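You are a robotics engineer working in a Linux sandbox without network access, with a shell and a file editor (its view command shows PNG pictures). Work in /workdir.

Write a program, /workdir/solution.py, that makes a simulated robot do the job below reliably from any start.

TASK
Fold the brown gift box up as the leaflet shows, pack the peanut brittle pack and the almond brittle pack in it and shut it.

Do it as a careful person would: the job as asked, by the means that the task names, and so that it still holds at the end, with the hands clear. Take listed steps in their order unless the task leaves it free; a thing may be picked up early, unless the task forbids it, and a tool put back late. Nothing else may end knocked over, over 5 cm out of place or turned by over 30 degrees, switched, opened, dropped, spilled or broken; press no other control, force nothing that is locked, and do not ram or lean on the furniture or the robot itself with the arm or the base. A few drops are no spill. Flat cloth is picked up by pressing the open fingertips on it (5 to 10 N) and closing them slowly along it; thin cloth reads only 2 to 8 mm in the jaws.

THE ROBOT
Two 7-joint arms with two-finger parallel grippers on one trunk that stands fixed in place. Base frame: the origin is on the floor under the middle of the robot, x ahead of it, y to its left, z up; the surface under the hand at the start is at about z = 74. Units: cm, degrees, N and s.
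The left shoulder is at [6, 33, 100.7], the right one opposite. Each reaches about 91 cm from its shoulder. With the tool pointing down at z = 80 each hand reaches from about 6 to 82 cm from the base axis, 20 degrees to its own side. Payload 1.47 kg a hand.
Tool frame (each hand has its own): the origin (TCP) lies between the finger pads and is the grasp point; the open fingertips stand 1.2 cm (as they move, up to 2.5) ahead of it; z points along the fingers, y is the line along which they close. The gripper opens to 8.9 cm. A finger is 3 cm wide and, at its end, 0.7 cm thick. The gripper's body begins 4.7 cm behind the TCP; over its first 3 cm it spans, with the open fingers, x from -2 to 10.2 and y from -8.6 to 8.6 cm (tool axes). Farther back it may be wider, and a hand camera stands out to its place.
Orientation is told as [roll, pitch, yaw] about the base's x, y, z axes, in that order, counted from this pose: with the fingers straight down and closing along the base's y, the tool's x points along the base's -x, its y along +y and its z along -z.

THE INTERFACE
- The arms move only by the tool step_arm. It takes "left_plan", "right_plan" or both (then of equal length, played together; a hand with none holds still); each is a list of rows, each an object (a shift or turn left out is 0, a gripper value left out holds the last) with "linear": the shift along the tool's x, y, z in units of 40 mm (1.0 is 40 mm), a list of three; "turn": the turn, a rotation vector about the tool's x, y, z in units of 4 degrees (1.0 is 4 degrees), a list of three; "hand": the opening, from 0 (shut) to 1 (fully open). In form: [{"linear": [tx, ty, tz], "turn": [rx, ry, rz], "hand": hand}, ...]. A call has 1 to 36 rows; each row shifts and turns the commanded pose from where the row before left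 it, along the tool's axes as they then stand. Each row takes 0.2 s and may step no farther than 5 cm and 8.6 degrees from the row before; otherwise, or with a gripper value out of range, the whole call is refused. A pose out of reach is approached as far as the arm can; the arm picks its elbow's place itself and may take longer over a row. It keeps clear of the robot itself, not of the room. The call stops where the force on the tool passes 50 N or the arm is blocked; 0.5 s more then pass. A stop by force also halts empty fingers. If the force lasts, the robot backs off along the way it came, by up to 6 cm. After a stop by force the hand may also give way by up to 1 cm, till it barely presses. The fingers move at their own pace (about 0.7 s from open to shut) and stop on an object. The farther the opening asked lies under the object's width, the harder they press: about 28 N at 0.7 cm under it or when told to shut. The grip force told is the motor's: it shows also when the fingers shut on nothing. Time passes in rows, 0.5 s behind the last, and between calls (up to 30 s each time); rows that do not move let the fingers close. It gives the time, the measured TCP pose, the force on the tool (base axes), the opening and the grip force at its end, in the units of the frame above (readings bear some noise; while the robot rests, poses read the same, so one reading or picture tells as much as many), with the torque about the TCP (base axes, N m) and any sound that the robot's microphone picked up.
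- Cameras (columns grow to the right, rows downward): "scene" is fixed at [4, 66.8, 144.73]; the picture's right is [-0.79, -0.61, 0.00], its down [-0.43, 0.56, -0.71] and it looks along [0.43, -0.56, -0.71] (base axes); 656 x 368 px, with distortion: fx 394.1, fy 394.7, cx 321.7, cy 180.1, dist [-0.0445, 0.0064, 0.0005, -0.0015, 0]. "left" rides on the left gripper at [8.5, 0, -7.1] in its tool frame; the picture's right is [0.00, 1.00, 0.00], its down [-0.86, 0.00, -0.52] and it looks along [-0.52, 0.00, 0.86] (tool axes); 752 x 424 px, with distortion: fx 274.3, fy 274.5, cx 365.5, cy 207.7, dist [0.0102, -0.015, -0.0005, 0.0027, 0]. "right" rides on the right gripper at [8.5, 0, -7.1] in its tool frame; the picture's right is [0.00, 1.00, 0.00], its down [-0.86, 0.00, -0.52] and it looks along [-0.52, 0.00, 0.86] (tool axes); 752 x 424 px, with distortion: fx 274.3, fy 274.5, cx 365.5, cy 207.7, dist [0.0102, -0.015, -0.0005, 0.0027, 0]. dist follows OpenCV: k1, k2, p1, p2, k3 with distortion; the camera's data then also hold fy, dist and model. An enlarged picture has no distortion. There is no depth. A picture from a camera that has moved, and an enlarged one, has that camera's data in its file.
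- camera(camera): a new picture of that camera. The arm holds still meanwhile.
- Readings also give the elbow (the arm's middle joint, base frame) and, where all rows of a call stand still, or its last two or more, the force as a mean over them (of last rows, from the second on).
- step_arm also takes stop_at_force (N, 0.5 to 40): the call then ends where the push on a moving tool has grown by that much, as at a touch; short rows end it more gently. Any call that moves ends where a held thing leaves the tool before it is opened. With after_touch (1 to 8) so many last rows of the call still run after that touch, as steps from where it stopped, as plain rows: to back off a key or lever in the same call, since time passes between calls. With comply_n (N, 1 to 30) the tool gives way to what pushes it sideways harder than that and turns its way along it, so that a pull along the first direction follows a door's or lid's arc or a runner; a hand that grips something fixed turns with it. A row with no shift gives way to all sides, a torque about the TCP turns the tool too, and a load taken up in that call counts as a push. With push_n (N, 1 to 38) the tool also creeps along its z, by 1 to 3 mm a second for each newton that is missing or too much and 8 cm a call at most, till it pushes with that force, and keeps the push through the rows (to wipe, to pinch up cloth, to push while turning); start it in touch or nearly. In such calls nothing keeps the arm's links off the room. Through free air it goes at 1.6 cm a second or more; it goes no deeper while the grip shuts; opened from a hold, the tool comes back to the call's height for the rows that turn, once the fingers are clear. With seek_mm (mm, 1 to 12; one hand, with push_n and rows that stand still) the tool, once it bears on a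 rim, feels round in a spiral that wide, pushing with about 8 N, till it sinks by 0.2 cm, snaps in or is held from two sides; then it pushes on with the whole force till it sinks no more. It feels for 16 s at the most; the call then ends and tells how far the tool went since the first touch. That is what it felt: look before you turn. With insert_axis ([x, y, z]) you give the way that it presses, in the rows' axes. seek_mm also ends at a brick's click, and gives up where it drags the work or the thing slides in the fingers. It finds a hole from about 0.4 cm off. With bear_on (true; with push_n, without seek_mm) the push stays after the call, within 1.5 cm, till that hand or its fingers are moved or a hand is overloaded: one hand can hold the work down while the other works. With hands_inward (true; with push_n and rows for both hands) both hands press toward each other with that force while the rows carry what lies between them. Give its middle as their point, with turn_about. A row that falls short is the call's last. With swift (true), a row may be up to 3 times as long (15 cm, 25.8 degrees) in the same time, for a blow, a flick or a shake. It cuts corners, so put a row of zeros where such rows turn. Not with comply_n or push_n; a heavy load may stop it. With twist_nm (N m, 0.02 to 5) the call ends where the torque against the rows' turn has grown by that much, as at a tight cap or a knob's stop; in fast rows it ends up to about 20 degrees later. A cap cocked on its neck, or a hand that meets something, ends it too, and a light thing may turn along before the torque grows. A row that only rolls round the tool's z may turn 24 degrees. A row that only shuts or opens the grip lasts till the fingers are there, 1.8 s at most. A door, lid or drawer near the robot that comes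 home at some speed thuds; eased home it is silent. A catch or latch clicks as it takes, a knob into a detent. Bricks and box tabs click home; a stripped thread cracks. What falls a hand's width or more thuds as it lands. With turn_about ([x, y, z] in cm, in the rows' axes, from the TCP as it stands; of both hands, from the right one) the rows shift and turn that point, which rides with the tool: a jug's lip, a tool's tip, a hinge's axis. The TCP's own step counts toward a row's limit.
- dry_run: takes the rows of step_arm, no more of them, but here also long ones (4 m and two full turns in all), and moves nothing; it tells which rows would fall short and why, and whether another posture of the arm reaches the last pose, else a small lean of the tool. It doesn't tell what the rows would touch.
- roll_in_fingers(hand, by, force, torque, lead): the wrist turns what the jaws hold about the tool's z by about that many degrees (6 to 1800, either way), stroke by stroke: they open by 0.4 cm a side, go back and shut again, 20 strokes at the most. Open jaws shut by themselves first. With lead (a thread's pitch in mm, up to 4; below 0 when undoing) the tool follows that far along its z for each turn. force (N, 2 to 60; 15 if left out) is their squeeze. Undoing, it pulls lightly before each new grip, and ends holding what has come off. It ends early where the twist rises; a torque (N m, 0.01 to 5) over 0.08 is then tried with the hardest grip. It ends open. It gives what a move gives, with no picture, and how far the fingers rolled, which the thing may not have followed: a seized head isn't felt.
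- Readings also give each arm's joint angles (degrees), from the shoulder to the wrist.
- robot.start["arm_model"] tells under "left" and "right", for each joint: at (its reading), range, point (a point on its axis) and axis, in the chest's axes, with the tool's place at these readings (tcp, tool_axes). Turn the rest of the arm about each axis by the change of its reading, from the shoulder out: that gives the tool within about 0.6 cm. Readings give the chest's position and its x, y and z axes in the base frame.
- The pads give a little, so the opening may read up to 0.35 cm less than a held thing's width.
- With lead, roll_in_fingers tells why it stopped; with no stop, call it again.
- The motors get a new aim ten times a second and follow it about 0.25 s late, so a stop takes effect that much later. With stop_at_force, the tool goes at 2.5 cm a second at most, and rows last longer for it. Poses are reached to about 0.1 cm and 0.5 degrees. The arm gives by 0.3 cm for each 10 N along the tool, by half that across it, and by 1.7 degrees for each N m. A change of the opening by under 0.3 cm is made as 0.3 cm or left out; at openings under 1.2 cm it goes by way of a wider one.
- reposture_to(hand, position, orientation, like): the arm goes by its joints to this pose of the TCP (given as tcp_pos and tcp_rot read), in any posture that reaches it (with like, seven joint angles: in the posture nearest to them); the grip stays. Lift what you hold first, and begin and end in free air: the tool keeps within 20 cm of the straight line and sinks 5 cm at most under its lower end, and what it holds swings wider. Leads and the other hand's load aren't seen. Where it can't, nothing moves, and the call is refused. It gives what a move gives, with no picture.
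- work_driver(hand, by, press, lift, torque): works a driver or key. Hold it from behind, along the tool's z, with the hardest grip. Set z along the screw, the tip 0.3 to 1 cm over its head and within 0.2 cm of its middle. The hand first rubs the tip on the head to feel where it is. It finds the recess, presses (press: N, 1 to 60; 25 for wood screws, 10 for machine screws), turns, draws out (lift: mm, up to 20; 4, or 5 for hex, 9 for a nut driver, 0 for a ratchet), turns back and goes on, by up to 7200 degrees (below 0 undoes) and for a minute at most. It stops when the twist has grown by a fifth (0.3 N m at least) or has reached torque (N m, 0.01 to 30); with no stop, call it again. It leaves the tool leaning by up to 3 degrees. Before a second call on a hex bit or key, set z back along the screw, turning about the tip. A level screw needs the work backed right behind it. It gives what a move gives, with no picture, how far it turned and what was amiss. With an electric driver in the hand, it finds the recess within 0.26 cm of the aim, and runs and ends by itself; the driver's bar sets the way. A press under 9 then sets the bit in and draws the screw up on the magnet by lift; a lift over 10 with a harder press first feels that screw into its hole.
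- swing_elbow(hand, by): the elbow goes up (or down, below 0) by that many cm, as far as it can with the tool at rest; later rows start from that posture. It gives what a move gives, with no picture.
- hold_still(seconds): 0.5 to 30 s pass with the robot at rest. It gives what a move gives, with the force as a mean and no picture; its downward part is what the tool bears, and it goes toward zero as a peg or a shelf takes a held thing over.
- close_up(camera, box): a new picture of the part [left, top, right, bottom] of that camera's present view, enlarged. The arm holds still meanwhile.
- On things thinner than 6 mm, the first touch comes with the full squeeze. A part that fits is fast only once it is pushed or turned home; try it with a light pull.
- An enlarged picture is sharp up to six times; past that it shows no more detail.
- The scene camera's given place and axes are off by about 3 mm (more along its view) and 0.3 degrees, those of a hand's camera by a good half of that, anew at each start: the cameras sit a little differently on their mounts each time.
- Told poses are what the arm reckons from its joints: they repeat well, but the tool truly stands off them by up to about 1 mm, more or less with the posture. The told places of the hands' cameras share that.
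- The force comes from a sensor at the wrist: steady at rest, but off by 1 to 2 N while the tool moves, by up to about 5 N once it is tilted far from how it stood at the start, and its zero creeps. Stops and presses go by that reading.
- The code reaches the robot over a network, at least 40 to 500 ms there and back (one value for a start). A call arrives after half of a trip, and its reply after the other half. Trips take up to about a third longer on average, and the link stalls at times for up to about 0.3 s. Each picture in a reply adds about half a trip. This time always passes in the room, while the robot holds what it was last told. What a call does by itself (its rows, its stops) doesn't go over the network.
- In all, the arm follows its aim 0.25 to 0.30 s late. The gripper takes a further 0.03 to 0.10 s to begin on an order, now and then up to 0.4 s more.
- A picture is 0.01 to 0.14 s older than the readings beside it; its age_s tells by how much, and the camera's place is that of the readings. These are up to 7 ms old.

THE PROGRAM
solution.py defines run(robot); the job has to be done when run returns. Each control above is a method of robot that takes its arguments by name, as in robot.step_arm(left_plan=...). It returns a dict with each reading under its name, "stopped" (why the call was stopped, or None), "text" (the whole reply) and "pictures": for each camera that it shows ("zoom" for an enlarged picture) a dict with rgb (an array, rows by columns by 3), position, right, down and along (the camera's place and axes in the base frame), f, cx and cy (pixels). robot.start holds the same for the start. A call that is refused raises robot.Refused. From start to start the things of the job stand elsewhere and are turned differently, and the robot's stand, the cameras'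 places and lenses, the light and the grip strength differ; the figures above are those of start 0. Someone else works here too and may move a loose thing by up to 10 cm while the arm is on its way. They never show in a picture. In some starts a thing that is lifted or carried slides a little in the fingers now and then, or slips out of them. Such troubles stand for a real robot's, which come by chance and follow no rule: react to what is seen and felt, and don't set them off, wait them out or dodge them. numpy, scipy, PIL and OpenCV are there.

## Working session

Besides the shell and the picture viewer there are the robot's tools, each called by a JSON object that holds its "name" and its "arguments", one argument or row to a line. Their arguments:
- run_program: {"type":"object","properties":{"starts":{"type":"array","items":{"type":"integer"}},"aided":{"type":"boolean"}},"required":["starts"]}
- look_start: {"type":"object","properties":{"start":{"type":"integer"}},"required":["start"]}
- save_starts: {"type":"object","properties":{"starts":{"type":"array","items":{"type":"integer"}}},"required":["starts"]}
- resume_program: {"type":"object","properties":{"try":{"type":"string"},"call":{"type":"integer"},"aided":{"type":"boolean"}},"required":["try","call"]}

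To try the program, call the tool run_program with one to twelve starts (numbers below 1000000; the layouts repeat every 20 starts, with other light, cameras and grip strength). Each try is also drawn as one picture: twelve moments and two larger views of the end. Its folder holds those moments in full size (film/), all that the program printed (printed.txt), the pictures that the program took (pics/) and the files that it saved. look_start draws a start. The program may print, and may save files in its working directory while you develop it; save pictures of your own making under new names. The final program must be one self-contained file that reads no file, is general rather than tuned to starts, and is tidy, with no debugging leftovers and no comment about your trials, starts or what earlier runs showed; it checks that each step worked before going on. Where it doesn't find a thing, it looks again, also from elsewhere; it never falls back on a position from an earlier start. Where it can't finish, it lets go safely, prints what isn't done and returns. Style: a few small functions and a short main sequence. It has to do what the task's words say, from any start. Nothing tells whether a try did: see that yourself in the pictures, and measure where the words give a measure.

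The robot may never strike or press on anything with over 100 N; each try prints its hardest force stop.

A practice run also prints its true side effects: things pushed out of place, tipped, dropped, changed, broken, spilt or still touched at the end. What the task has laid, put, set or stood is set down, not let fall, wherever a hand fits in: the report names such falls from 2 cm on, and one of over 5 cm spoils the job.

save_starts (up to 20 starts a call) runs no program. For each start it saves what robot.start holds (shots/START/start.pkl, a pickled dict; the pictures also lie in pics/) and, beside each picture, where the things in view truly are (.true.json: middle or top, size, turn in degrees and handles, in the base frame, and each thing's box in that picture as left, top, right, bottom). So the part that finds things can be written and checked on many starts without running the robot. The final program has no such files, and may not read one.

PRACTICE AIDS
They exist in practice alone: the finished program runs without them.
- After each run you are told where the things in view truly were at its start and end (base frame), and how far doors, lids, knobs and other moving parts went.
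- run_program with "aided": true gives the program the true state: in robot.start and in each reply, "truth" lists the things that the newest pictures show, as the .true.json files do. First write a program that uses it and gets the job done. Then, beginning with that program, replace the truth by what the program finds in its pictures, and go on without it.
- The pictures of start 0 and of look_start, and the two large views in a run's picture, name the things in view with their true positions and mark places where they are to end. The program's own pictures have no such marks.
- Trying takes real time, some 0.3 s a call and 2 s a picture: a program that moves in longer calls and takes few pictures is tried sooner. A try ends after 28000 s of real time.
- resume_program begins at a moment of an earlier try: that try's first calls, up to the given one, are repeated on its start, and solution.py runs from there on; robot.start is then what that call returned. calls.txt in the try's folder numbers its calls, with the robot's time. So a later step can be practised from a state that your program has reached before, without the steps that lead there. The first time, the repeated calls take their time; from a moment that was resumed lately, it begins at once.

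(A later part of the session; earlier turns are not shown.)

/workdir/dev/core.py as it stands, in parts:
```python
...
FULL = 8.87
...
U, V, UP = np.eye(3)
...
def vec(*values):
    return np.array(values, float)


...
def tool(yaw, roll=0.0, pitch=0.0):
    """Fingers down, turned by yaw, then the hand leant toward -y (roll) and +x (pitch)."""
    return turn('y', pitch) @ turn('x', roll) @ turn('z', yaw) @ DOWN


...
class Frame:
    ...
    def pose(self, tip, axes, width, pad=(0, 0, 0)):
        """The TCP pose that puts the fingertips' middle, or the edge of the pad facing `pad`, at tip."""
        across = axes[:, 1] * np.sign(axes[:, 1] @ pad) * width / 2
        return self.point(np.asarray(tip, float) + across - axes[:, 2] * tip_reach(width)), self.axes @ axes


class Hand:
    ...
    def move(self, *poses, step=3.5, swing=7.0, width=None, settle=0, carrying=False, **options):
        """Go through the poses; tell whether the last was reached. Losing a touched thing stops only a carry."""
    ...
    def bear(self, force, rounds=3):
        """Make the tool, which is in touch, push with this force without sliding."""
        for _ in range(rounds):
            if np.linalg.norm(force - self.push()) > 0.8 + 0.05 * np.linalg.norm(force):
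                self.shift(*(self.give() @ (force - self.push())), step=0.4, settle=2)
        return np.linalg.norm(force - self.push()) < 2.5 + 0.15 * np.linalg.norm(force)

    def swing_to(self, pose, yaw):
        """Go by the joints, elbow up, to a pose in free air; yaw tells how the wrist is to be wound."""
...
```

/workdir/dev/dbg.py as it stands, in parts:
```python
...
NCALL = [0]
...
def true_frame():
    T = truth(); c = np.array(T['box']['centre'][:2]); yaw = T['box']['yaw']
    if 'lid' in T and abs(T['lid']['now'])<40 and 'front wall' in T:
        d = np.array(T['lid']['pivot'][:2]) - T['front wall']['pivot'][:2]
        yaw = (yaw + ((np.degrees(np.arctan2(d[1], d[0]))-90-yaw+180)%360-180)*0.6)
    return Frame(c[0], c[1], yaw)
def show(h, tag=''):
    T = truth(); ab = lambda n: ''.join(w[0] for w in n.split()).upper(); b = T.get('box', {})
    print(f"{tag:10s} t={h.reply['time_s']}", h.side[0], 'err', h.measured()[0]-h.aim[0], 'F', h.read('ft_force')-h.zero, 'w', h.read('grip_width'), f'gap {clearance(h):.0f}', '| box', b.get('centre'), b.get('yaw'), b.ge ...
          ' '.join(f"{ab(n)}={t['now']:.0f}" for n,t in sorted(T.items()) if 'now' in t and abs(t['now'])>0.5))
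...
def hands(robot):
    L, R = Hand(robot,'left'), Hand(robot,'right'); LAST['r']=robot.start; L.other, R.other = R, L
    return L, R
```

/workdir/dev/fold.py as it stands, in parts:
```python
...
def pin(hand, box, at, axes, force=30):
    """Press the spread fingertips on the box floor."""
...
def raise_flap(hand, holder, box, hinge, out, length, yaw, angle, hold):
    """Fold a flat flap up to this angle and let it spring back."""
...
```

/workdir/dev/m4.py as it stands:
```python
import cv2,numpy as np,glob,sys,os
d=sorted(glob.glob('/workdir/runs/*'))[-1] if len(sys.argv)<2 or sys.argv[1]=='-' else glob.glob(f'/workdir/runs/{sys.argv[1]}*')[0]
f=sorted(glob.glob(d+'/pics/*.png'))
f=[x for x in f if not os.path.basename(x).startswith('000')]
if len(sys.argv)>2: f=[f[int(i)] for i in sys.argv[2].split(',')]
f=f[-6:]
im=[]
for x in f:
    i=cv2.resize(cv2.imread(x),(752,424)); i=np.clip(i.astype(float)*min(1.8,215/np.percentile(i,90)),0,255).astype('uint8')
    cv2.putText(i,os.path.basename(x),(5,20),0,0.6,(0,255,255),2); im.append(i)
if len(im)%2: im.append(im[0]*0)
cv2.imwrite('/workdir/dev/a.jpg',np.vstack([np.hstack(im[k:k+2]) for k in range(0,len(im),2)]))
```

{"name": "resume_program", "arguments": {
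  "try": "runs/034_start4",
  "call": 161,
  "aided": true
}}

```text
start 4: the program ran to its end; ended at 279 s after 19 calls; force stops 0; side effects: gift box is still touched; picture: runs/035_start4/film.png
truly, at the start (base frame, cm): brown gift box middle [48.0, 19.1, 74.1], turned 3.0 degrees; peanut brittle pack middle [43.7, -24.6, 75.7], turned 22.0 degrees; brown gift box inside top [48.0, 19.2, 74.3], turned 3.0 degrees; almond brittle pack middle [52.4, -21.2, 75.7], turned 22.0 degrees; brittle board middle [48.1, -22.9, 74.4], turned 22.0 degrees; brown gift box left side middle [37.1, 18.5, 74.1], turned to 0.0 degrees (shut 90.0, open 0.0); brown gift box front wall middle [48.5, 9.2, 74.1], turned to -0.0 degrees (shut 90.0, open 0.0); brown gift box left front ear middle [37.6, 8.4, 74.1], turned to -0.0 degrees (shut 90.0, open 0.0); brown gift box wall top middle [48.6, 6.6, 74.1], turned to -0.0 degrees (shut 90.0, open 0.0); brown gift box back wall middle [47.5, 29.0, 74.1], turned to -0.0 degrees (shut 90.0, open 0.0); brown gift box left back ear middle [36.6, 28.4, 74.1], turned to 0.0 degrees (shut 90.0, open 0.0); brown gift box inner wall middle [48.8, 4.0, 74.1], turned to 0.0 degrees (shut 90.0, open 0.0); brown gift box right side middle [58.9, 19.6, 74.1], turned to 0.0 degrees (shut 90.0, open 0.0); brown gift box right front ear middle [59.4, 9.5, 74.1], turned to -0.0 degrees (shut 90.0, open 0.0); brown gift box right back ear middle [58.4, 29.5, 74.1], turned to 0.0 degrees (shut 90.0, open 0.0); brown gift box lid middle [47.0, 38.4, 74.1], turned to 0.0 degrees (shut 90.0, open 0.0)
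truly, at the end (base frame, cm): brown gift box middle [48.0, 19.2, 74.1], turned 3.0 degrees; peanut brittle pack middle [43.7, -24.6, 75.7], turned 22.0 degrees; brown gift box inside top [47.9, 19.3, 74.3], turned 3.0 degrees; brown gift box back wall middle [47.4, 29.1, 74.1], turned to 0.0 degrees (shut 90.0, open 0.0); brown gift box inner wall middle [48.5, 9.5, 80.6], turned to 24.9 degrees (shut 90.0, open 0.0); brown gift box left back ear middle [41.1, 26.2, 76.8], turned to 88.8 degrees (shut 90.0, open 0.0); brown gift box right back ear middle [54.1, 26.8, 76.8], turned to 90.0 degrees (shut 90.0, open 0.0); brown gift box wall top middle [48.5, 8.9, 78.2], turned to 27.4 degrees (shut 90.0, open 0.0); brown gift box left side middle [38.9, 18.7, 76.4], turned to 80.6 degrees (shut 90.0, open 0.0); brown gift box right side middle [57.0, 19.6, 76.4], turned to 79.0 degrees (shut 90.0, open 0.0); brown gift box front wall middle [48.4, 10.2, 76.0], turned to 54.6 degrees (shut 90.0, open 0.0); brown gift box right front ear middle [54.6, 12.2, 76.9], turned to 89.4 degrees (shut 90.0, open 0.0); brown gift box left front ear middle [42.1, 11.5, 76.8], turned to 89.2 degrees (shut 90.0, open 0.0); brown gift box lid middle [46.9, 38.5, 74.2], turned to -0.0 degrees (shut 90.0, open 0.0); brown gift box left lid wing middle [37.0, 38.2, 74.2], turned to 0.0 degrees (shut 90.0, open 0.0); brown gift box right lid wing middle [56.8, 39.3, 74.2], turned to 0.0 degrees (shut 90.0, open 0.0)
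truly, parts that move: brown gift box left side turns from 90 (shut) to 0 (open) degrees: 0 at the start, 0 to 84.2 on the way, 80.6 at the end; brown gift box front wall turns from 90 (shut) to 0 (open) degrees: -0 at the start, -0 to 95.6 on the way, 54.6 at the end; brown gift box left front ear turns from 90 (shut) to 0 (open) degrees: -0 at the start, -0 to 118.2 on the way, 89.2 at the end; brown gift box wall top turns from 90 (shut) to 0 (open) degrees: -0 at the start, -0 to 52.6 on the way, 27.4 at the end; brown gift box back wall turns from 90 (shut) to 0 (open) degrees: -0 at the start, -0 to -0 on the way, 0 at the end; brown gift box left back ear turns from 90 (shut) to 0 (open) degrees: 0 at the start, 0 to 88.9 on the way, 88.8 at the end; brown gift box inner wall turns from 90 (shut) to 0 (open) degrees: 0 at the start, 0 to 49.9 on the way, 24.9 at the end; brown gift box right side turns from 90 (shut) to 0 (open) degrees: 0 at the start, 0 to 84.2 on the way, 79 at the end
ead       t=260.8 r err [0.06 0.01 0.08] F [-0.1  0.3 -0.7] w 0.0 gap 17 | box [47.9, 19.1, 74.1] 3.0 0 FW=54 IW=24 LBE=89 LFE=89 LS=80 RBE=90 RFE=89 RS=79 WT=18
1.5,6.1,0  t=262.3 r err [ 0.06 -0.01  0.09] F [-0.4 -0.8  0.5] w 0.0 gap 12 | box [47.9, 19.1, 74.1] 3.0 0 FW=67 IW=24 LBE=89 LFE=89 LS=80 RBE=90 RFE=89 RS=79 WT=18
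-0.3,6.2,0 t=263.3 r err [0.1  0.02 0.13] F [ 0.4 -0.7  0.8] w 0.0 gap 10 | box [47.9, 19.1, 74.1] 3.0 0 FW=84 IW=24 LBE=89 LFE=89 LS=80 RBE=90 RFE=89 RS=79 WT=20
-0.8,5.6,0 t=264.1 r err [0.09 0.06 0.32] F [-0.4 -0.6  3.7] w 0.0 gap 10 | box [47.9, 19.1, 74.1] 3.0 0 FW=90 IW=26 LBE=89 LFE=92 LS=80 RBE=90 RFE=93 RS=79 WT=24
-1.1,4.9,0 t=264.9 r err [0.12 0.13 0.66] F [-1.7 -1.   7.5] w 0.0 gap 10 | box [47.9, 19.1, 74.1] 3.0 0 FW=92 IW=34 LBE=89 LFE=98 LS=80 RBE=90 RFE=97 RS=79 WT=35
-1.3,4.2,0 t=265.7 r err [ 0.16 -0.    1.19] F [-6.8 -8.2 18.3] w 0.0 gap 10 | box [47.9, 19.1, 74.1] 3.0 0 FW=92 IW=42 LBE=89 LFE=99 LS=80 RBE=90 RFE=97 RS=79 WT=35
-1.6,3.5,0 t=266.5 r err [ 0.29 -0.07  1.8 ] F [ -7.6 -11.5  25.5] w 0.0 gap 9 | box [47.9, 19.1, 74.1] 3.0 0 FW=92 IW=50 LBE=89 LFE=99 LS=80 RBE=90 RFE=97 RS=80 WT=36
held       t=270.1 r err [0.3  0.06 1.7 ] F [-6.8 -9.2 24. ] w 0.0 gap 9 | box [48.0, 19.2, 74.1] 3.0 0 FW=92 IW=43 LBE=89 LFE=100 LS=82 RBE=90 RFE=99 RS=82 WT=45
CALL [9]
-2.0,4.8,0 t=271.1 r err [ 0.31 -0.13  0.45] F [ 0.6 -3.4  5.9] w 0.0 gap 9 | box [48.0, 19.2, 74.1] 3.0 0 FW=92 IW=41 LBE=89 LFE=104 LS=82 RBE=90 RFE=103 RS=82 WT=46
-0.5,4.9,0 t=272.1 r err [ 0.16 -0.11  0.34] F [-0.4 -2.3  4.2] w 0.0 gap 7 | box [48.0, 19.2, 74.1] 3.0 0 FW=92 IW=42 LBE=89 LFE=107 LS=82 RBE=90 RFE=107 RS=82 WT=46
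-1.6,4.7,0 t=273.1 r err [ 0.28 -0.15  0.52] F [-0.4 -3.7  6.6] w 0.0 gap 6 | box [48.0, 19.2, 74.1] 3.0 0 FW=93 IW=41 LBE=89 LFE=111 LS=82 RBE=90 RFE=111 RS=82 WT=46
-2.2,4.0,0 t=273.9 r err [ 0.41 -0.18  1.17] F [-1.1 -7.4 15.3] w 0.0 gap 6 | box [48.0, 19.2, 74.1] 3.0 0 FW=93 IW=41 LBE=89 LFE=111 LS=82 RBE=90 RFE=111 RS=82 WT=47
-2.6,3.0,0 t=274.9 r err [ 0.58 -0.05  2.05] F [ -3.6 -10.5  26.7] w 0.0 gap 5 | box [48.0, 19.2, 74.1] 3.0 0 FW=93 IW=41 LBE=89 LFE=111 LS=83 RBE=90 RFE=111 RS=83 WT=49
held       t=277.5 r err [ 0.6  -0.01  1.94] F [-1.9 -8.4 24.4] w 0.0 gap 5 | box [48.0, 19.2, 74.1] 3.0 0 FW=92 IW=41 LBE=89 LFE=112 LS=84 RBE=90 RFE=112 RS=84 WT=53
up         t=278.9 r err [0.13 0.   0.05] F [-0.1  0.2 -0.9] w 0.0 gap 6 | box [48.0, 19.2, 74.1] 3.0 0 FW=55 IW=25 LBE=89 LFE=89 LS=81 RBE=90 RFE=89 RS=79 WT=27
CALL [16]
```

```bash
cd /workdir; cat runs/035_start4/printed.txt | cut -c1-220 | sed 's/LBE=[0-9]* //; s/RBE=[0-9]* //'; python3 dev/m4.py
```

```text
start      t=256.8 l err [0. 0. 0.] F [ 0.6  0.9 30.4] w 6.32 gap 6 | box [47.9, 19.1, 74.1] 3.0 0 FW=55 IW=24 LFE=89 LS=80 RFE=90 RS=79 WT=18
pin        t=256.8 l err [0. 0. 0.] F [ 0.6  0.9 30.4] w 6.32 gap 6 | box [47.9, 19.1, 74.1] 3.0 0 FW=55 IW=24 LFE=89 LS=80 RFE=90 RS=79 WT=18
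lead       t=260.8 r err [0.06 0.01 0.08] F [-0.1  0.3 -0.7] w 0.0 gap 17 | box [47.9, 19.1, 74.1] 3.0 0 FW=54 IW=24 LFE=89 LS=80 RFE=89 RS=79 WT=18
1.5,6.1,0  t=262.3 r err [ 0.06 -0.01  0.09] F [-0.4 -0.8  0.5] w 0.0 gap 12 | box [47.9, 19.1, 74.1] 3.0 0 FW=67 IW=24 LFE=89 LS=80 RFE=89 RS=79 WT=18
-0.3,6.2,0 t=263.3 r err [0.1  0.02 0.13] F [ 0.4 -0.7  0.8] w 0.0 gap 10 | box [47.9, 19.1, 74.1] 3.0 0 FW=84 IW=24 LFE=89 LS=80 RFE=89 RS=79 WT=20
-0.8,5.6,0 t=264.1 r err [0.09 0.06 0.32] F [-0.4 -0.6  3.7] w 0.0 gap 10 | box [47.9, 19.1, 74.1] 3.0 0 FW=90 IW=26 LFE=92 LS=80 RFE=93 RS=79 WT=24
-1.1,4.9,0 t=264.9 r err [0.12 0.13 0.66] F [-1.7 -1.   7.5] w 0.0 gap 10 | box [47.9, 19.1, 74.1] 3.0 0 FW=92 IW=34 LFE=98 LS=80 RFE=97 RS=79 WT=35
-1.3,4.2,0 t=265.7 r err [ 0.16 -0.    1.19] F [-6.8 -8.2 18.3] w 0.0 gap 10 | box [47.9, 19.1, 74.1] 3.0 0 FW=92 IW=42 LFE=99 LS=80 RFE=97 RS=79 WT=35
-1.6,3.5,0 t=266.5 r err [ 0.29 -0.07  1.8 ] F [ -7.6 -11.5  25.5] w 0.0 gap 9 | box [47.9, 19.1, 74.1] 3.0 0 FW=92 IW=50 LFE=99 LS=80 RFE=97 RS=80 WT=36
held       t=270.1 r err [0.3  0.06 1.7 ] F [-6.8 -9.2 24. ] w 0.0 gap 9 | box [48.0, 19.2, 74.1] 3.0 0 FW=92 IW=43 LFE=100 LS=82 RFE=99 RS=82 WT=45
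CALL [9]
-2.0,4.8,0 t=271.1 r err [ 0.31 -0.13  0.45] F [ 0.6 -3.4  5.9] w 0.0 gap 9 | box [48.0, 19.2, 74.1] 3.0 0 FW=92 IW=41 LFE=104 LS=82 RFE=103 RS=82 WT=46
-0.5,4.9,0 t=272.1 r err [ 0.16 -0.11  0.34] F [-0.4 -2.3  4.2] w 0.0 gap 7 | box [48.0, 19.2, 74.1] 3.0 0 FW=92 IW=42 LFE=107 LS=82 RFE=107 RS=82 WT=46
-1.6,4.7,0 t=273.1 r err [ 0.28 -0.15  0.52] F [-0.4 -3.7  6.6] w 0.0 gap 6 | box [48.0, 19.2, 74.1] 3.0 0 FW=93 IW=41 LFE=111 LS=82 RFE=111 RS=82 WT=46
-2.2,4.0,0 t=273.9 r err [ 0.41 -0.18  1.17] F [-1.1 -7.4 15.3] w 0.0 gap 6 | box [48.0, 19.2, 74.1] 3.0 0 FW=93 IW=41 LFE=111 LS=82 RFE=111 RS=82 WT=47
-2.6,3.0,0 t=274.9 r err [ 0.58 -0.05  2.05] F [ -3.6 -10.5  26.7] w 0.0 gap 5 | box [48.0, 19.2, 74.1] 3.0 0 FW=93 IW=41 LFE=111 LS=83 RFE=111 RS=83 WT=49
held       t=277.5 r err [ 0.6  -0.01  1.94] F [-1.9 -8.4 24.4] w 0.0 gap 5 | box [48.0, 19.2, 74.1] 3.0 0 FW=92 IW=41 LFE=112 LS=84 RFE=112 RS=84 WT=53
up         t=278.9 r err [0.13 0.   0.05] F [-0.1  0.2 -0.9] w 0.0 gap 6 | box [48.0, 19.2, 74.1] 3.0 0 FW=55 IW=25 LFE=89 LS=81 RFE=89 RS=79 WT=27
CALL [16]
```

```bash
cd /workdir; cat > dev/e1.py <<'EOF'
def run(robot):
    L, R = hands(robot)
    box = true_frame()
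    L.swing_to(box.pose((0,12,22), tool(270), FULL), 270)
    R.swing_to(box.pose((0,-10,18), tool(90,33), 6), -270)
    pin(R, box, (0,-3), tool(90,33)); show(R,'pin')
    L.move(box.pose((10,8,12), tool(270), FULL))
    raise_flap(L, R, box, vec(8.6,2.5,0), U, 4.45, 270, 160, 6)
    L.move(box.pose((10,9,10), tool(270), FULL), box.pose((-10,9,10), tool(270), FULL))
    raise_flap(L, R, box, vec(-8.6,2.5,0), -U, 4.45, 270, 156, 6)
    R.bear(-20*UP)
    print('CALL', NCALL)
EOF
cat dev/core.py dev/dbg.py dev/fold.py dev/e1.py > solution.py
```

```text
(no output)
```

{"name": "run_program", "arguments": {
  "starts": [4],
  "aided": true
}}

```text
start 4: the program ran to its end; ended at 104 s after 61 calls; force stops 0; side effects: gift box is still touched; picture: runs/036_start4/film.png
truly, at the start (base frame, cm): brown gift box middle [48.0, 19.1, 74.1], turned 3.0 degrees; peanut brittle pack middle [43.7, -24.6, 75.7], turned 22.0 degrees; brown gift box inside top [48.0, 19.2, 74.3], turned 3.0 degrees; almond brittle pack middle [52.4, -21.2, 75.7], turned 22.0 degrees; brittle board middle [48.1, -22.9, 74.4], turned 22.0 degrees; brown gift box left side middle [37.1, 18.5, 74.1], turned to 0.0 degrees (shut 90.0, open 0.0); brown gift box front wall middle [48.5, 9.2, 74.1], turned to -0.0 degrees (shut 90.0, open 0.0); brown gift box left front ear middle [37.6, 8.4, 74.1], turned to -0.0 degrees (shut 90.0, open 0.0); brown gift box wall top middle [48.6, 6.6, 74.1], turned to -0.0 degrees (shut 90.0, open 0.0); brown gift box back wall middle [47.5, 29.0, 74.1], turned to -0.0 degrees (shut 90.0, open 0.0); brown gift box left back ear middle [36.6, 28.4, 74.1], turned to 0.0 degrees (shut 90.0, open 0.0); brown gift box inner wall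 middle [48.8, 4.0, 74.1], turned to 0.0 degrees (shut 90.0, open 0.0); brown gift box right side middle [58.9, 19.6, 74.1], turned to 0.0 degrees (shut 90.0, open 0.0); brown gift box right front ear middle [59.4, 9.5, 74.1], turned to -0.0 degrees (shut 90.0, open 0.0); brown gift box right back ear middle [58.4, 29.5, 74.1], turned to 0.0 degrees (shut 90.0, open 0.0); brown gift box lid middle [47.0, 38.4, 74.1], turned to 0.0 degrees (shut 90.0, open 0.0)
truly, at the end (base frame, cm): brown gift box middle [48.0, 19.1, 74.1], turned 3.0 degrees; peanut brittle pack middle [43.7, -24.6, 75.7], turned 22.0 degrees; brown gift box inside top [48.0, 19.3, 74.3], turned 3.0 degrees; almond brittle pack middle [52.4, -21.2, 75.7], turned 22.0 degrees; brown gift box front wall middle [48.5, 9.2, 74.1], turned to 0.0 degrees (shut 90.0, open 0.0); brown gift box wall top middle [48.7, 6.6, 74.2], turned to -0.0 degrees (shut 90.0, open 0.0); brown gift box left side middle [39.1, 18.6, 76.4], turned to 83.6 degrees (shut 90.0, open 0.0); brown gift box right side middle [57.0, 19.6, 76.4], turned to 81.7 degrees (shut 90.0, open 0.0); brown gift box left front ear middle [39.3, 8.5, 76.4], turned to -6.7 degrees (shut 90.0, open 0.0); brown gift box right front ear middle [57.5, 9.4, 76.4], turned to -0.3 degrees (shut 90.0, open 0.0); brown gift box inner wall middle [48.8, 4.1, 74.2], turned to -0.0 degrees (shut 90.0, open 0.0); brown gift box left back ear middle [38.3, 28.4, 76.3], turned to -6.7 degrees (shut 90.0, open 0.0); brown gift box back wall middle [47.5, 29.0, 74.2], turned to 0.0 degrees (shut 90.0, open 0.0); brown gift box right back ear middle [56.5, 29.4, 76.4], turned to -0.3 degrees (shut 90.0, open 0.0); brown gift box left lid wing middle [37.1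, 38.2, 74.2], turned to 0.0 degrees (shut 90.0, open 0.0); brown gift box lid middle [47.0, 38.4, 74.2], turned to -0.0 degrees (shut 90.0, open 0.0)
truly, parts that move: brown gift box left side turns from 90 (shut) to 0 (open) degrees: 0 at the start, 0 to 143.1 on the way, 83.6 at the end; brown gift box front wall turns from 90 (shut) to 0 (open) degrees: -0 at the start, -0 to -0 on the way, 0 at the end; brown gift box left front ear turns from 90 (shut) to 0 (open) degrees: -0 at the start, -19.9 to -0 on the way, -6.7 at the end; brown gift box wall top turns from 90 (shut) to 0 (open) degrees: -0 at the start, -0 to -0 on the way, -0 at the end; brown gift box back wall turns from 90 (shut) to 0 (open) degrees: -0 at the start, -0 to -0 on the way, 0 at the end; brown gift box left back ear turns from 90 (shut) to 0 (open) degrees: 0 at the start, -19.8 to 0 on the way, -6.7 at the end; brown gift box inner wall turns from 90 (shut) to 0 (open) degrees: 0 at the start, 0 to 0 on the way, -0 at the end; brown gift box right side turns from 90 (shut) to 0 (open) degrees: 0 at the start, 0 to 140 on the way, 81.7 at the end
pin        t=22.2 r err [0.77 0.43 2.21] F [ 0.4  0.7 29.5] w 6.37 gap 18 | box [48.0, 19.1, 74.1] 3.0 0 
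brace      t=26.5 r err [0.24 0.72 2.4 ] F [-5.4  1.5 33.3] w 6.37 gap 13 | box [48.0, 19.1, 74.1] 3.0 0 
table      t=37.6 l err [-0.06  0.08  0.22] F [-0.5  0.3  2.7] w 8.88 gap 4 | box [48.0, 19.1, 74.1] 3.0 0 
edge       t=41.2 l err [0.18 0.06 0.22] F [ 5.2 -0.2  1.3] w 8.88 gap 4 | box [48.0, 19.1, 74.1] 3.0 0 
bear       t=43.8 l err [0.78 0.23 0.52] F [14.3  0.8  0.2] w 8.91 gap 4 | box [48.0, 19.1, 74.1] 3.0 0 
   edge off [ 0.02  0.12 -0.06]
flick      t=46.1 l err [0.87 0.2  0.66] F [13.7  1.6  3.9] w 8.91 gap 4 | box [48.0, 19.1, 74.1] 3.0 0 RS=33
off        t=47.9 l err [-0.   -0.01  0.01] F [-0.3  0.   0.1] w 8.88 gap 4 | box [48.0, 19.1, 74.1] 3.0 0 RS=11
under      t=52.3 l err [0.38 0.09 0.38] F [5.4 0.  2.5] w 4.48 gap 5 | box [48.0, 19.1, 74.1] 3.0 0 RS=65
over       t=53.9 l err [0.66 0.04 0.86] F [ 3.2  0.9 11. ] w 4.48 gap 4 | box [48.0, 19.1, 74.1] 3.0 0 RBE=-4 RFE=-4 RS=137
held       t=60.4 l err [0.54 0.02 0.75] F [3.  0.5 9.4] w 4.43 gap 4 | box [48.0, 19.1, 74.1] 3.0 0 RBE=-12 RFE=-12 RS=140
back       t=62.9 l err [0.02 0.02 0.08] F [-0.2 -0.1  0.1] w 4.35 gap 8 | box [48.0, 19.1, 74.1] 3.0 0 RS=82
brace      t=70.1 r err [1.53 0.39 2.79] F [ 5.  -1.2 35.5] w 6.51 gap 13 | box [48.0, 19.1, 74.1] 3.0 0 RS=82
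table      t=79.8 l err [0.14 0.01 0.13] F [0.6 1.2 2.1] w 8.88 gap 3 | box [48.0, 19.1, 74.1] 3.0 0 RS=82
edge       t=82.1 l err [-0.04 -0.    0.11] F [-4.1 -1.3  2.8] w 8.88 gap 3 | box [48.0, 19.1, 74.1] 3.0 0 RS=82
bear       t=83.5 l err [-0.67  0.12 -0.29] F [-12.7  -0.9   0.4] w 8.91 gap 3 | box [48.0, 19.1, 74.1] 3.0 0 RS=82
   edge off [ 0.    0.03 -0.02]
flick      t=85.9 l err [-0.5   0.07 -0.18] F [-11.3  -0.6   1.3] w 8.91 gap 4 | box [48.0, 19.1, 74.1] 3.0 0 LS=32 RS=82
off        t=86.9 l err [0.15 0.1  0.06] F [0.3 0.  0.1] w 8.83 gap 4 | box [48.0, 19.1, 74.1] 3.0 0 LS=10 RS=82
under      t=91.2 l err [-0.09  0.06  0.11] F [-5.1 -0.4  2.1] w 4.48 gap 5 | box [48.0, 19.1, 74.1] 3.0 0 LS=69 RS=82
over       t=92.8 l err [-0.16  0.05  0.65] F [-10.4   2.2  16.1] w 4.64 gap 4 | box [48.0, 19.1, 74.1] 3.0 0 LBE=-11 LFE=-11 LS=141 RS=82
held       t=99.4 l err [-0.09  0.04  0.56] F [-8.9  1.8 14.2] w 4.59 gap 4 | box [48.0, 19.1, 74.1] 3.0 0 LBE=-20 LFE=-20 LS=143 RS=82
back       t=101.7 l err [0.   0.02 0.16] F [ 0.1  0.2 -0.1] w 4.4 gap 6 | box [48.0, 19.1, 74.1] 3.0 0 LBE=-7 LFE=-7 LS=84 RS=82
CALL [61]
```

```bash
cd /workdir; ls; ls dev; ls runs | tail -5; cat dev/core.py
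```

```text
dev
pics
runs
shots
solution.py
start0
a.jpg
a.png
b.jpg
base.py
core.py
dbg.py
e1.py
e2.py
fitc.py
fold.py
m4.py
m_left0.jpg
m_left1.jpg
m_right0.jpg
m_right1.jpg
m_scene0.jpg
m_scene1.jpg
mont.py
rect.py
rect_raw.png
top.py
truth.py
util.py
032_start4
033_start4
034_start4
035_start4
036_start4
import re

import numpy as np
import cv2
from scipy.spatial.transform import Rotation

DOWN = np.diag([-1.0, 1.0, -1.0])
FULL = 8.87
TABLE = 74.0
U, V, UP = np.eye(3)


class Trouble(Exception):
    """A step could not be done."""


def vec(*values):
    return np.array(values, float)


def turn(axis, degrees):
    return Rotation.from_euler(axis, degrees, degrees=True).as_matrix()


def tool(yaw, roll=0.0, pitch=0.0):
    """Fingers down, turned by yaw, then the hand leant toward -y (roll) and +x (pitch)."""
    return turn('y', pitch) @ turn('x', roll) @ turn('z', yaw) @ DOWN


def tip_reach(width):
    """How far the fingertips stand ahead of the TCP at this opening."""
    return np.sqrt(30.25 - (width / 2 - 0.89) ** 2) - 2.98


class Frame:
    """A place and heading on the table."""

    def __init__(self, x, y, yaw):
        self.origin, self.yaw, self.axes = vec(x, y, TABLE), yaw, turn('z', yaw)

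    def point(self, p):
        return self.origin + np.asarray(p, float) @ self.axes.T

    def local(self, p):
        return (np.asarray(p, float) - self.origin) @ self.axes

    def pose(self, tip, axes, width, pad=(0, 0, 0)):
        """The TCP pose that puts the fingertips' middle, or the edge of the pad facing `pad`, at tip."""
        across = axes[:, 1] * np.sign(axes[:, 1] @ pad) * width / 2
        return self.point(np.asarray(tip, float) + across - axes[:, 2] * tip_reach(width)), self.axes @ axes


class Hand:
    """One arm, with the pose that it was last told."""

    def __init__(self, robot, side):
        self.robot, self.side, self.reply, self.other = robot, side, robot.start, None
        self.aim = self.measured()
        self.zero = vec(0, 0, 0)
        self.model = arm_model(robot)[side]

    def read(self, name):
        return np.array(self.reply[f'{self.side}_{name}'], float)

    def measured(self):
        return self.read('tcp_pos'), Rotation.from_euler('xyz', self.read('tcp_rot'), degrees=True).as_matrix() @ DOWN

    def route(self, poses, step, swing):
        """The poses, filled in so that each is one row from the one before."""
        route, (p, axes) = [], self.aim
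        for goal, goal_axes in poses:
            twist = Rotation.from_matrix(axes.T @ goal_axes).as_rotvec()
            n = int(max(np.linalg.norm(goal - p) / step, np.degrees(np.linalg.norm(twist)) / swing) - 1e-6) + 1
            route += [(p + (goal - p) * i / n, axes @ Rotation.from_rotvec(twist * i / n).as_matrix())
                      for i in range(1, n + 1)]
            p, axes = goal, goal_axes
        return route

    def move(self, *poses, step=3.5, swing=7.0, width=None, settle=0, carrying=False, **options):
        """Go through the poses; tell whether the last was reached. Losing a touched thing stops only a carry."""
        route = self.route(poses, step, swing)
        route += [route[-1] if route else self.aim] * settle
        while route:
            part = route[:36]
            rows = [{'linear': ((q - p) @ axes / 4).tolist(),
                     'turn': (Rotation.from_matrix(axes.T @ after).as_rotvec(degrees=True) / 4).tolist()}
                    for (p, axes), (q, after) in zip([self.aim] + part, part)]
            if width is not None:
                rows = [dict(row, hand=min(width / FULL, 1.0)) for row in rows]
            self.reply = self.robot.step_arm(**{self.side + '_plan': rows}, **options)
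            log(self)
            why = self.reply['stopped'] or ''
            if not why and 'out of reach' not in self.reply['text']:
                self.aim, route = part[-1], route[36:]
                continue
            self.aim = self.measured()
            self.other.resume(self.reply)
            if carrying or 'left the tool' not in why:
                return False
            route = self.route(route[max(int(re.search(r'row (\d+)', why)[1]) - 2, 0):], step, swing)
        return True

    def resume(self, reply):
        """A stop of the other arm slackens this one too: take up the old pose again."""
        self.reply, before = reply, self.aim
        self.aim = self.measured()
        if np.linalg.norm(before[0] - self.aim[0]) > 0.3:
            self.move(before, step=1)

    def shift(self, *by, **options):
        return self.move((self.aim[0] + by, self.aim[1]), **options)

    def grip(self, width):
        self.move(width=width, settle=4)
        return float(self.read('grip_width'))

    def tare(self):
        self.move(settle=3)
        self.zero = self.read('ft_force')

    def wait(self, seconds):
        self.reply = self.robot.hold_still(seconds=seconds)
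        log(self)

    def give(self):
        """How far the tool yields for each newton, as a matrix: a little in each joint and a little all round."""
        model, spin, offset, lines = self.model, np.eye(3), np.zeros(3), []
        for axis, point, by in zip(model['axis'], model['point'], self.read('joint angles') - model['at']):
            axis, point = spin @ axis, spin @ point + offset
            lines.append((axis, point))
            step = Rotation.from_rotvec(axis * by, degrees=True).as_matrix()
            spin, offset = step @ spin, step @ (offset - point) + point
        levers = np.array([np.cross(axis, spin @ model['tcp'] + offset - point) for axis, point in lines])
        return 12e-6 * levers.T @ levers + 0.018 * np.eye(3)

    def push(self):
        """The force that the tool puts on what it touches."""
        return self.zero - self.read('ft_force')

    def touch(self, way, most, force=2.0, step=0.12):
        """Creep along way, by at most that far, until the tool meets something."""
        for _ in np.arange(0, most, step):
            if self.push() @ way > force:
                return True
            self.shift(*(way * step), settle=2)
        return self.push() @ way > force

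    def bear(self, force, rounds=3):
        """Make the tool, which is in touch, push with this force without sliding."""
        for _ in range(rounds):
            if np.linalg.norm(force - self.push()) > 0.8 + 0.05 * np.linalg.norm(force):
                self.shift(*(self.give() @ (force - self.push())), step=0.4, settle=2)
        return np.linalg.norm(force - self.push()) < 2.5 + 0.15 * np.linalg.norm(force)

    def swing_to(self, pose, yaw):
        """Go by the joints, elbow up, to a pose in free air; yaw tells how the wrist is to be wound."""
        p, axes = pose
        sign = 1 if self.side == 'left' else -1
        bearing = np.degrees(np.arctan2(33 - sign * p[1], p[0] - 6))
        like = [bearing, 15, 0, 110, 0, 80, np.clip(bearing - 180 + sign * yaw, -170, 170)]
        rpy = Rotation.from_matrix(axes @ DOWN).as_euler('xyz', degrees=True)
        self.reply = self.robot.reposture_to(hand=self.side, position=p.tolist(), orientation=rpy.tolist(),
                                             like=[float(q) for q in like])
        log(self)
        self.aim = self.measured()
        self.move(pose)
```

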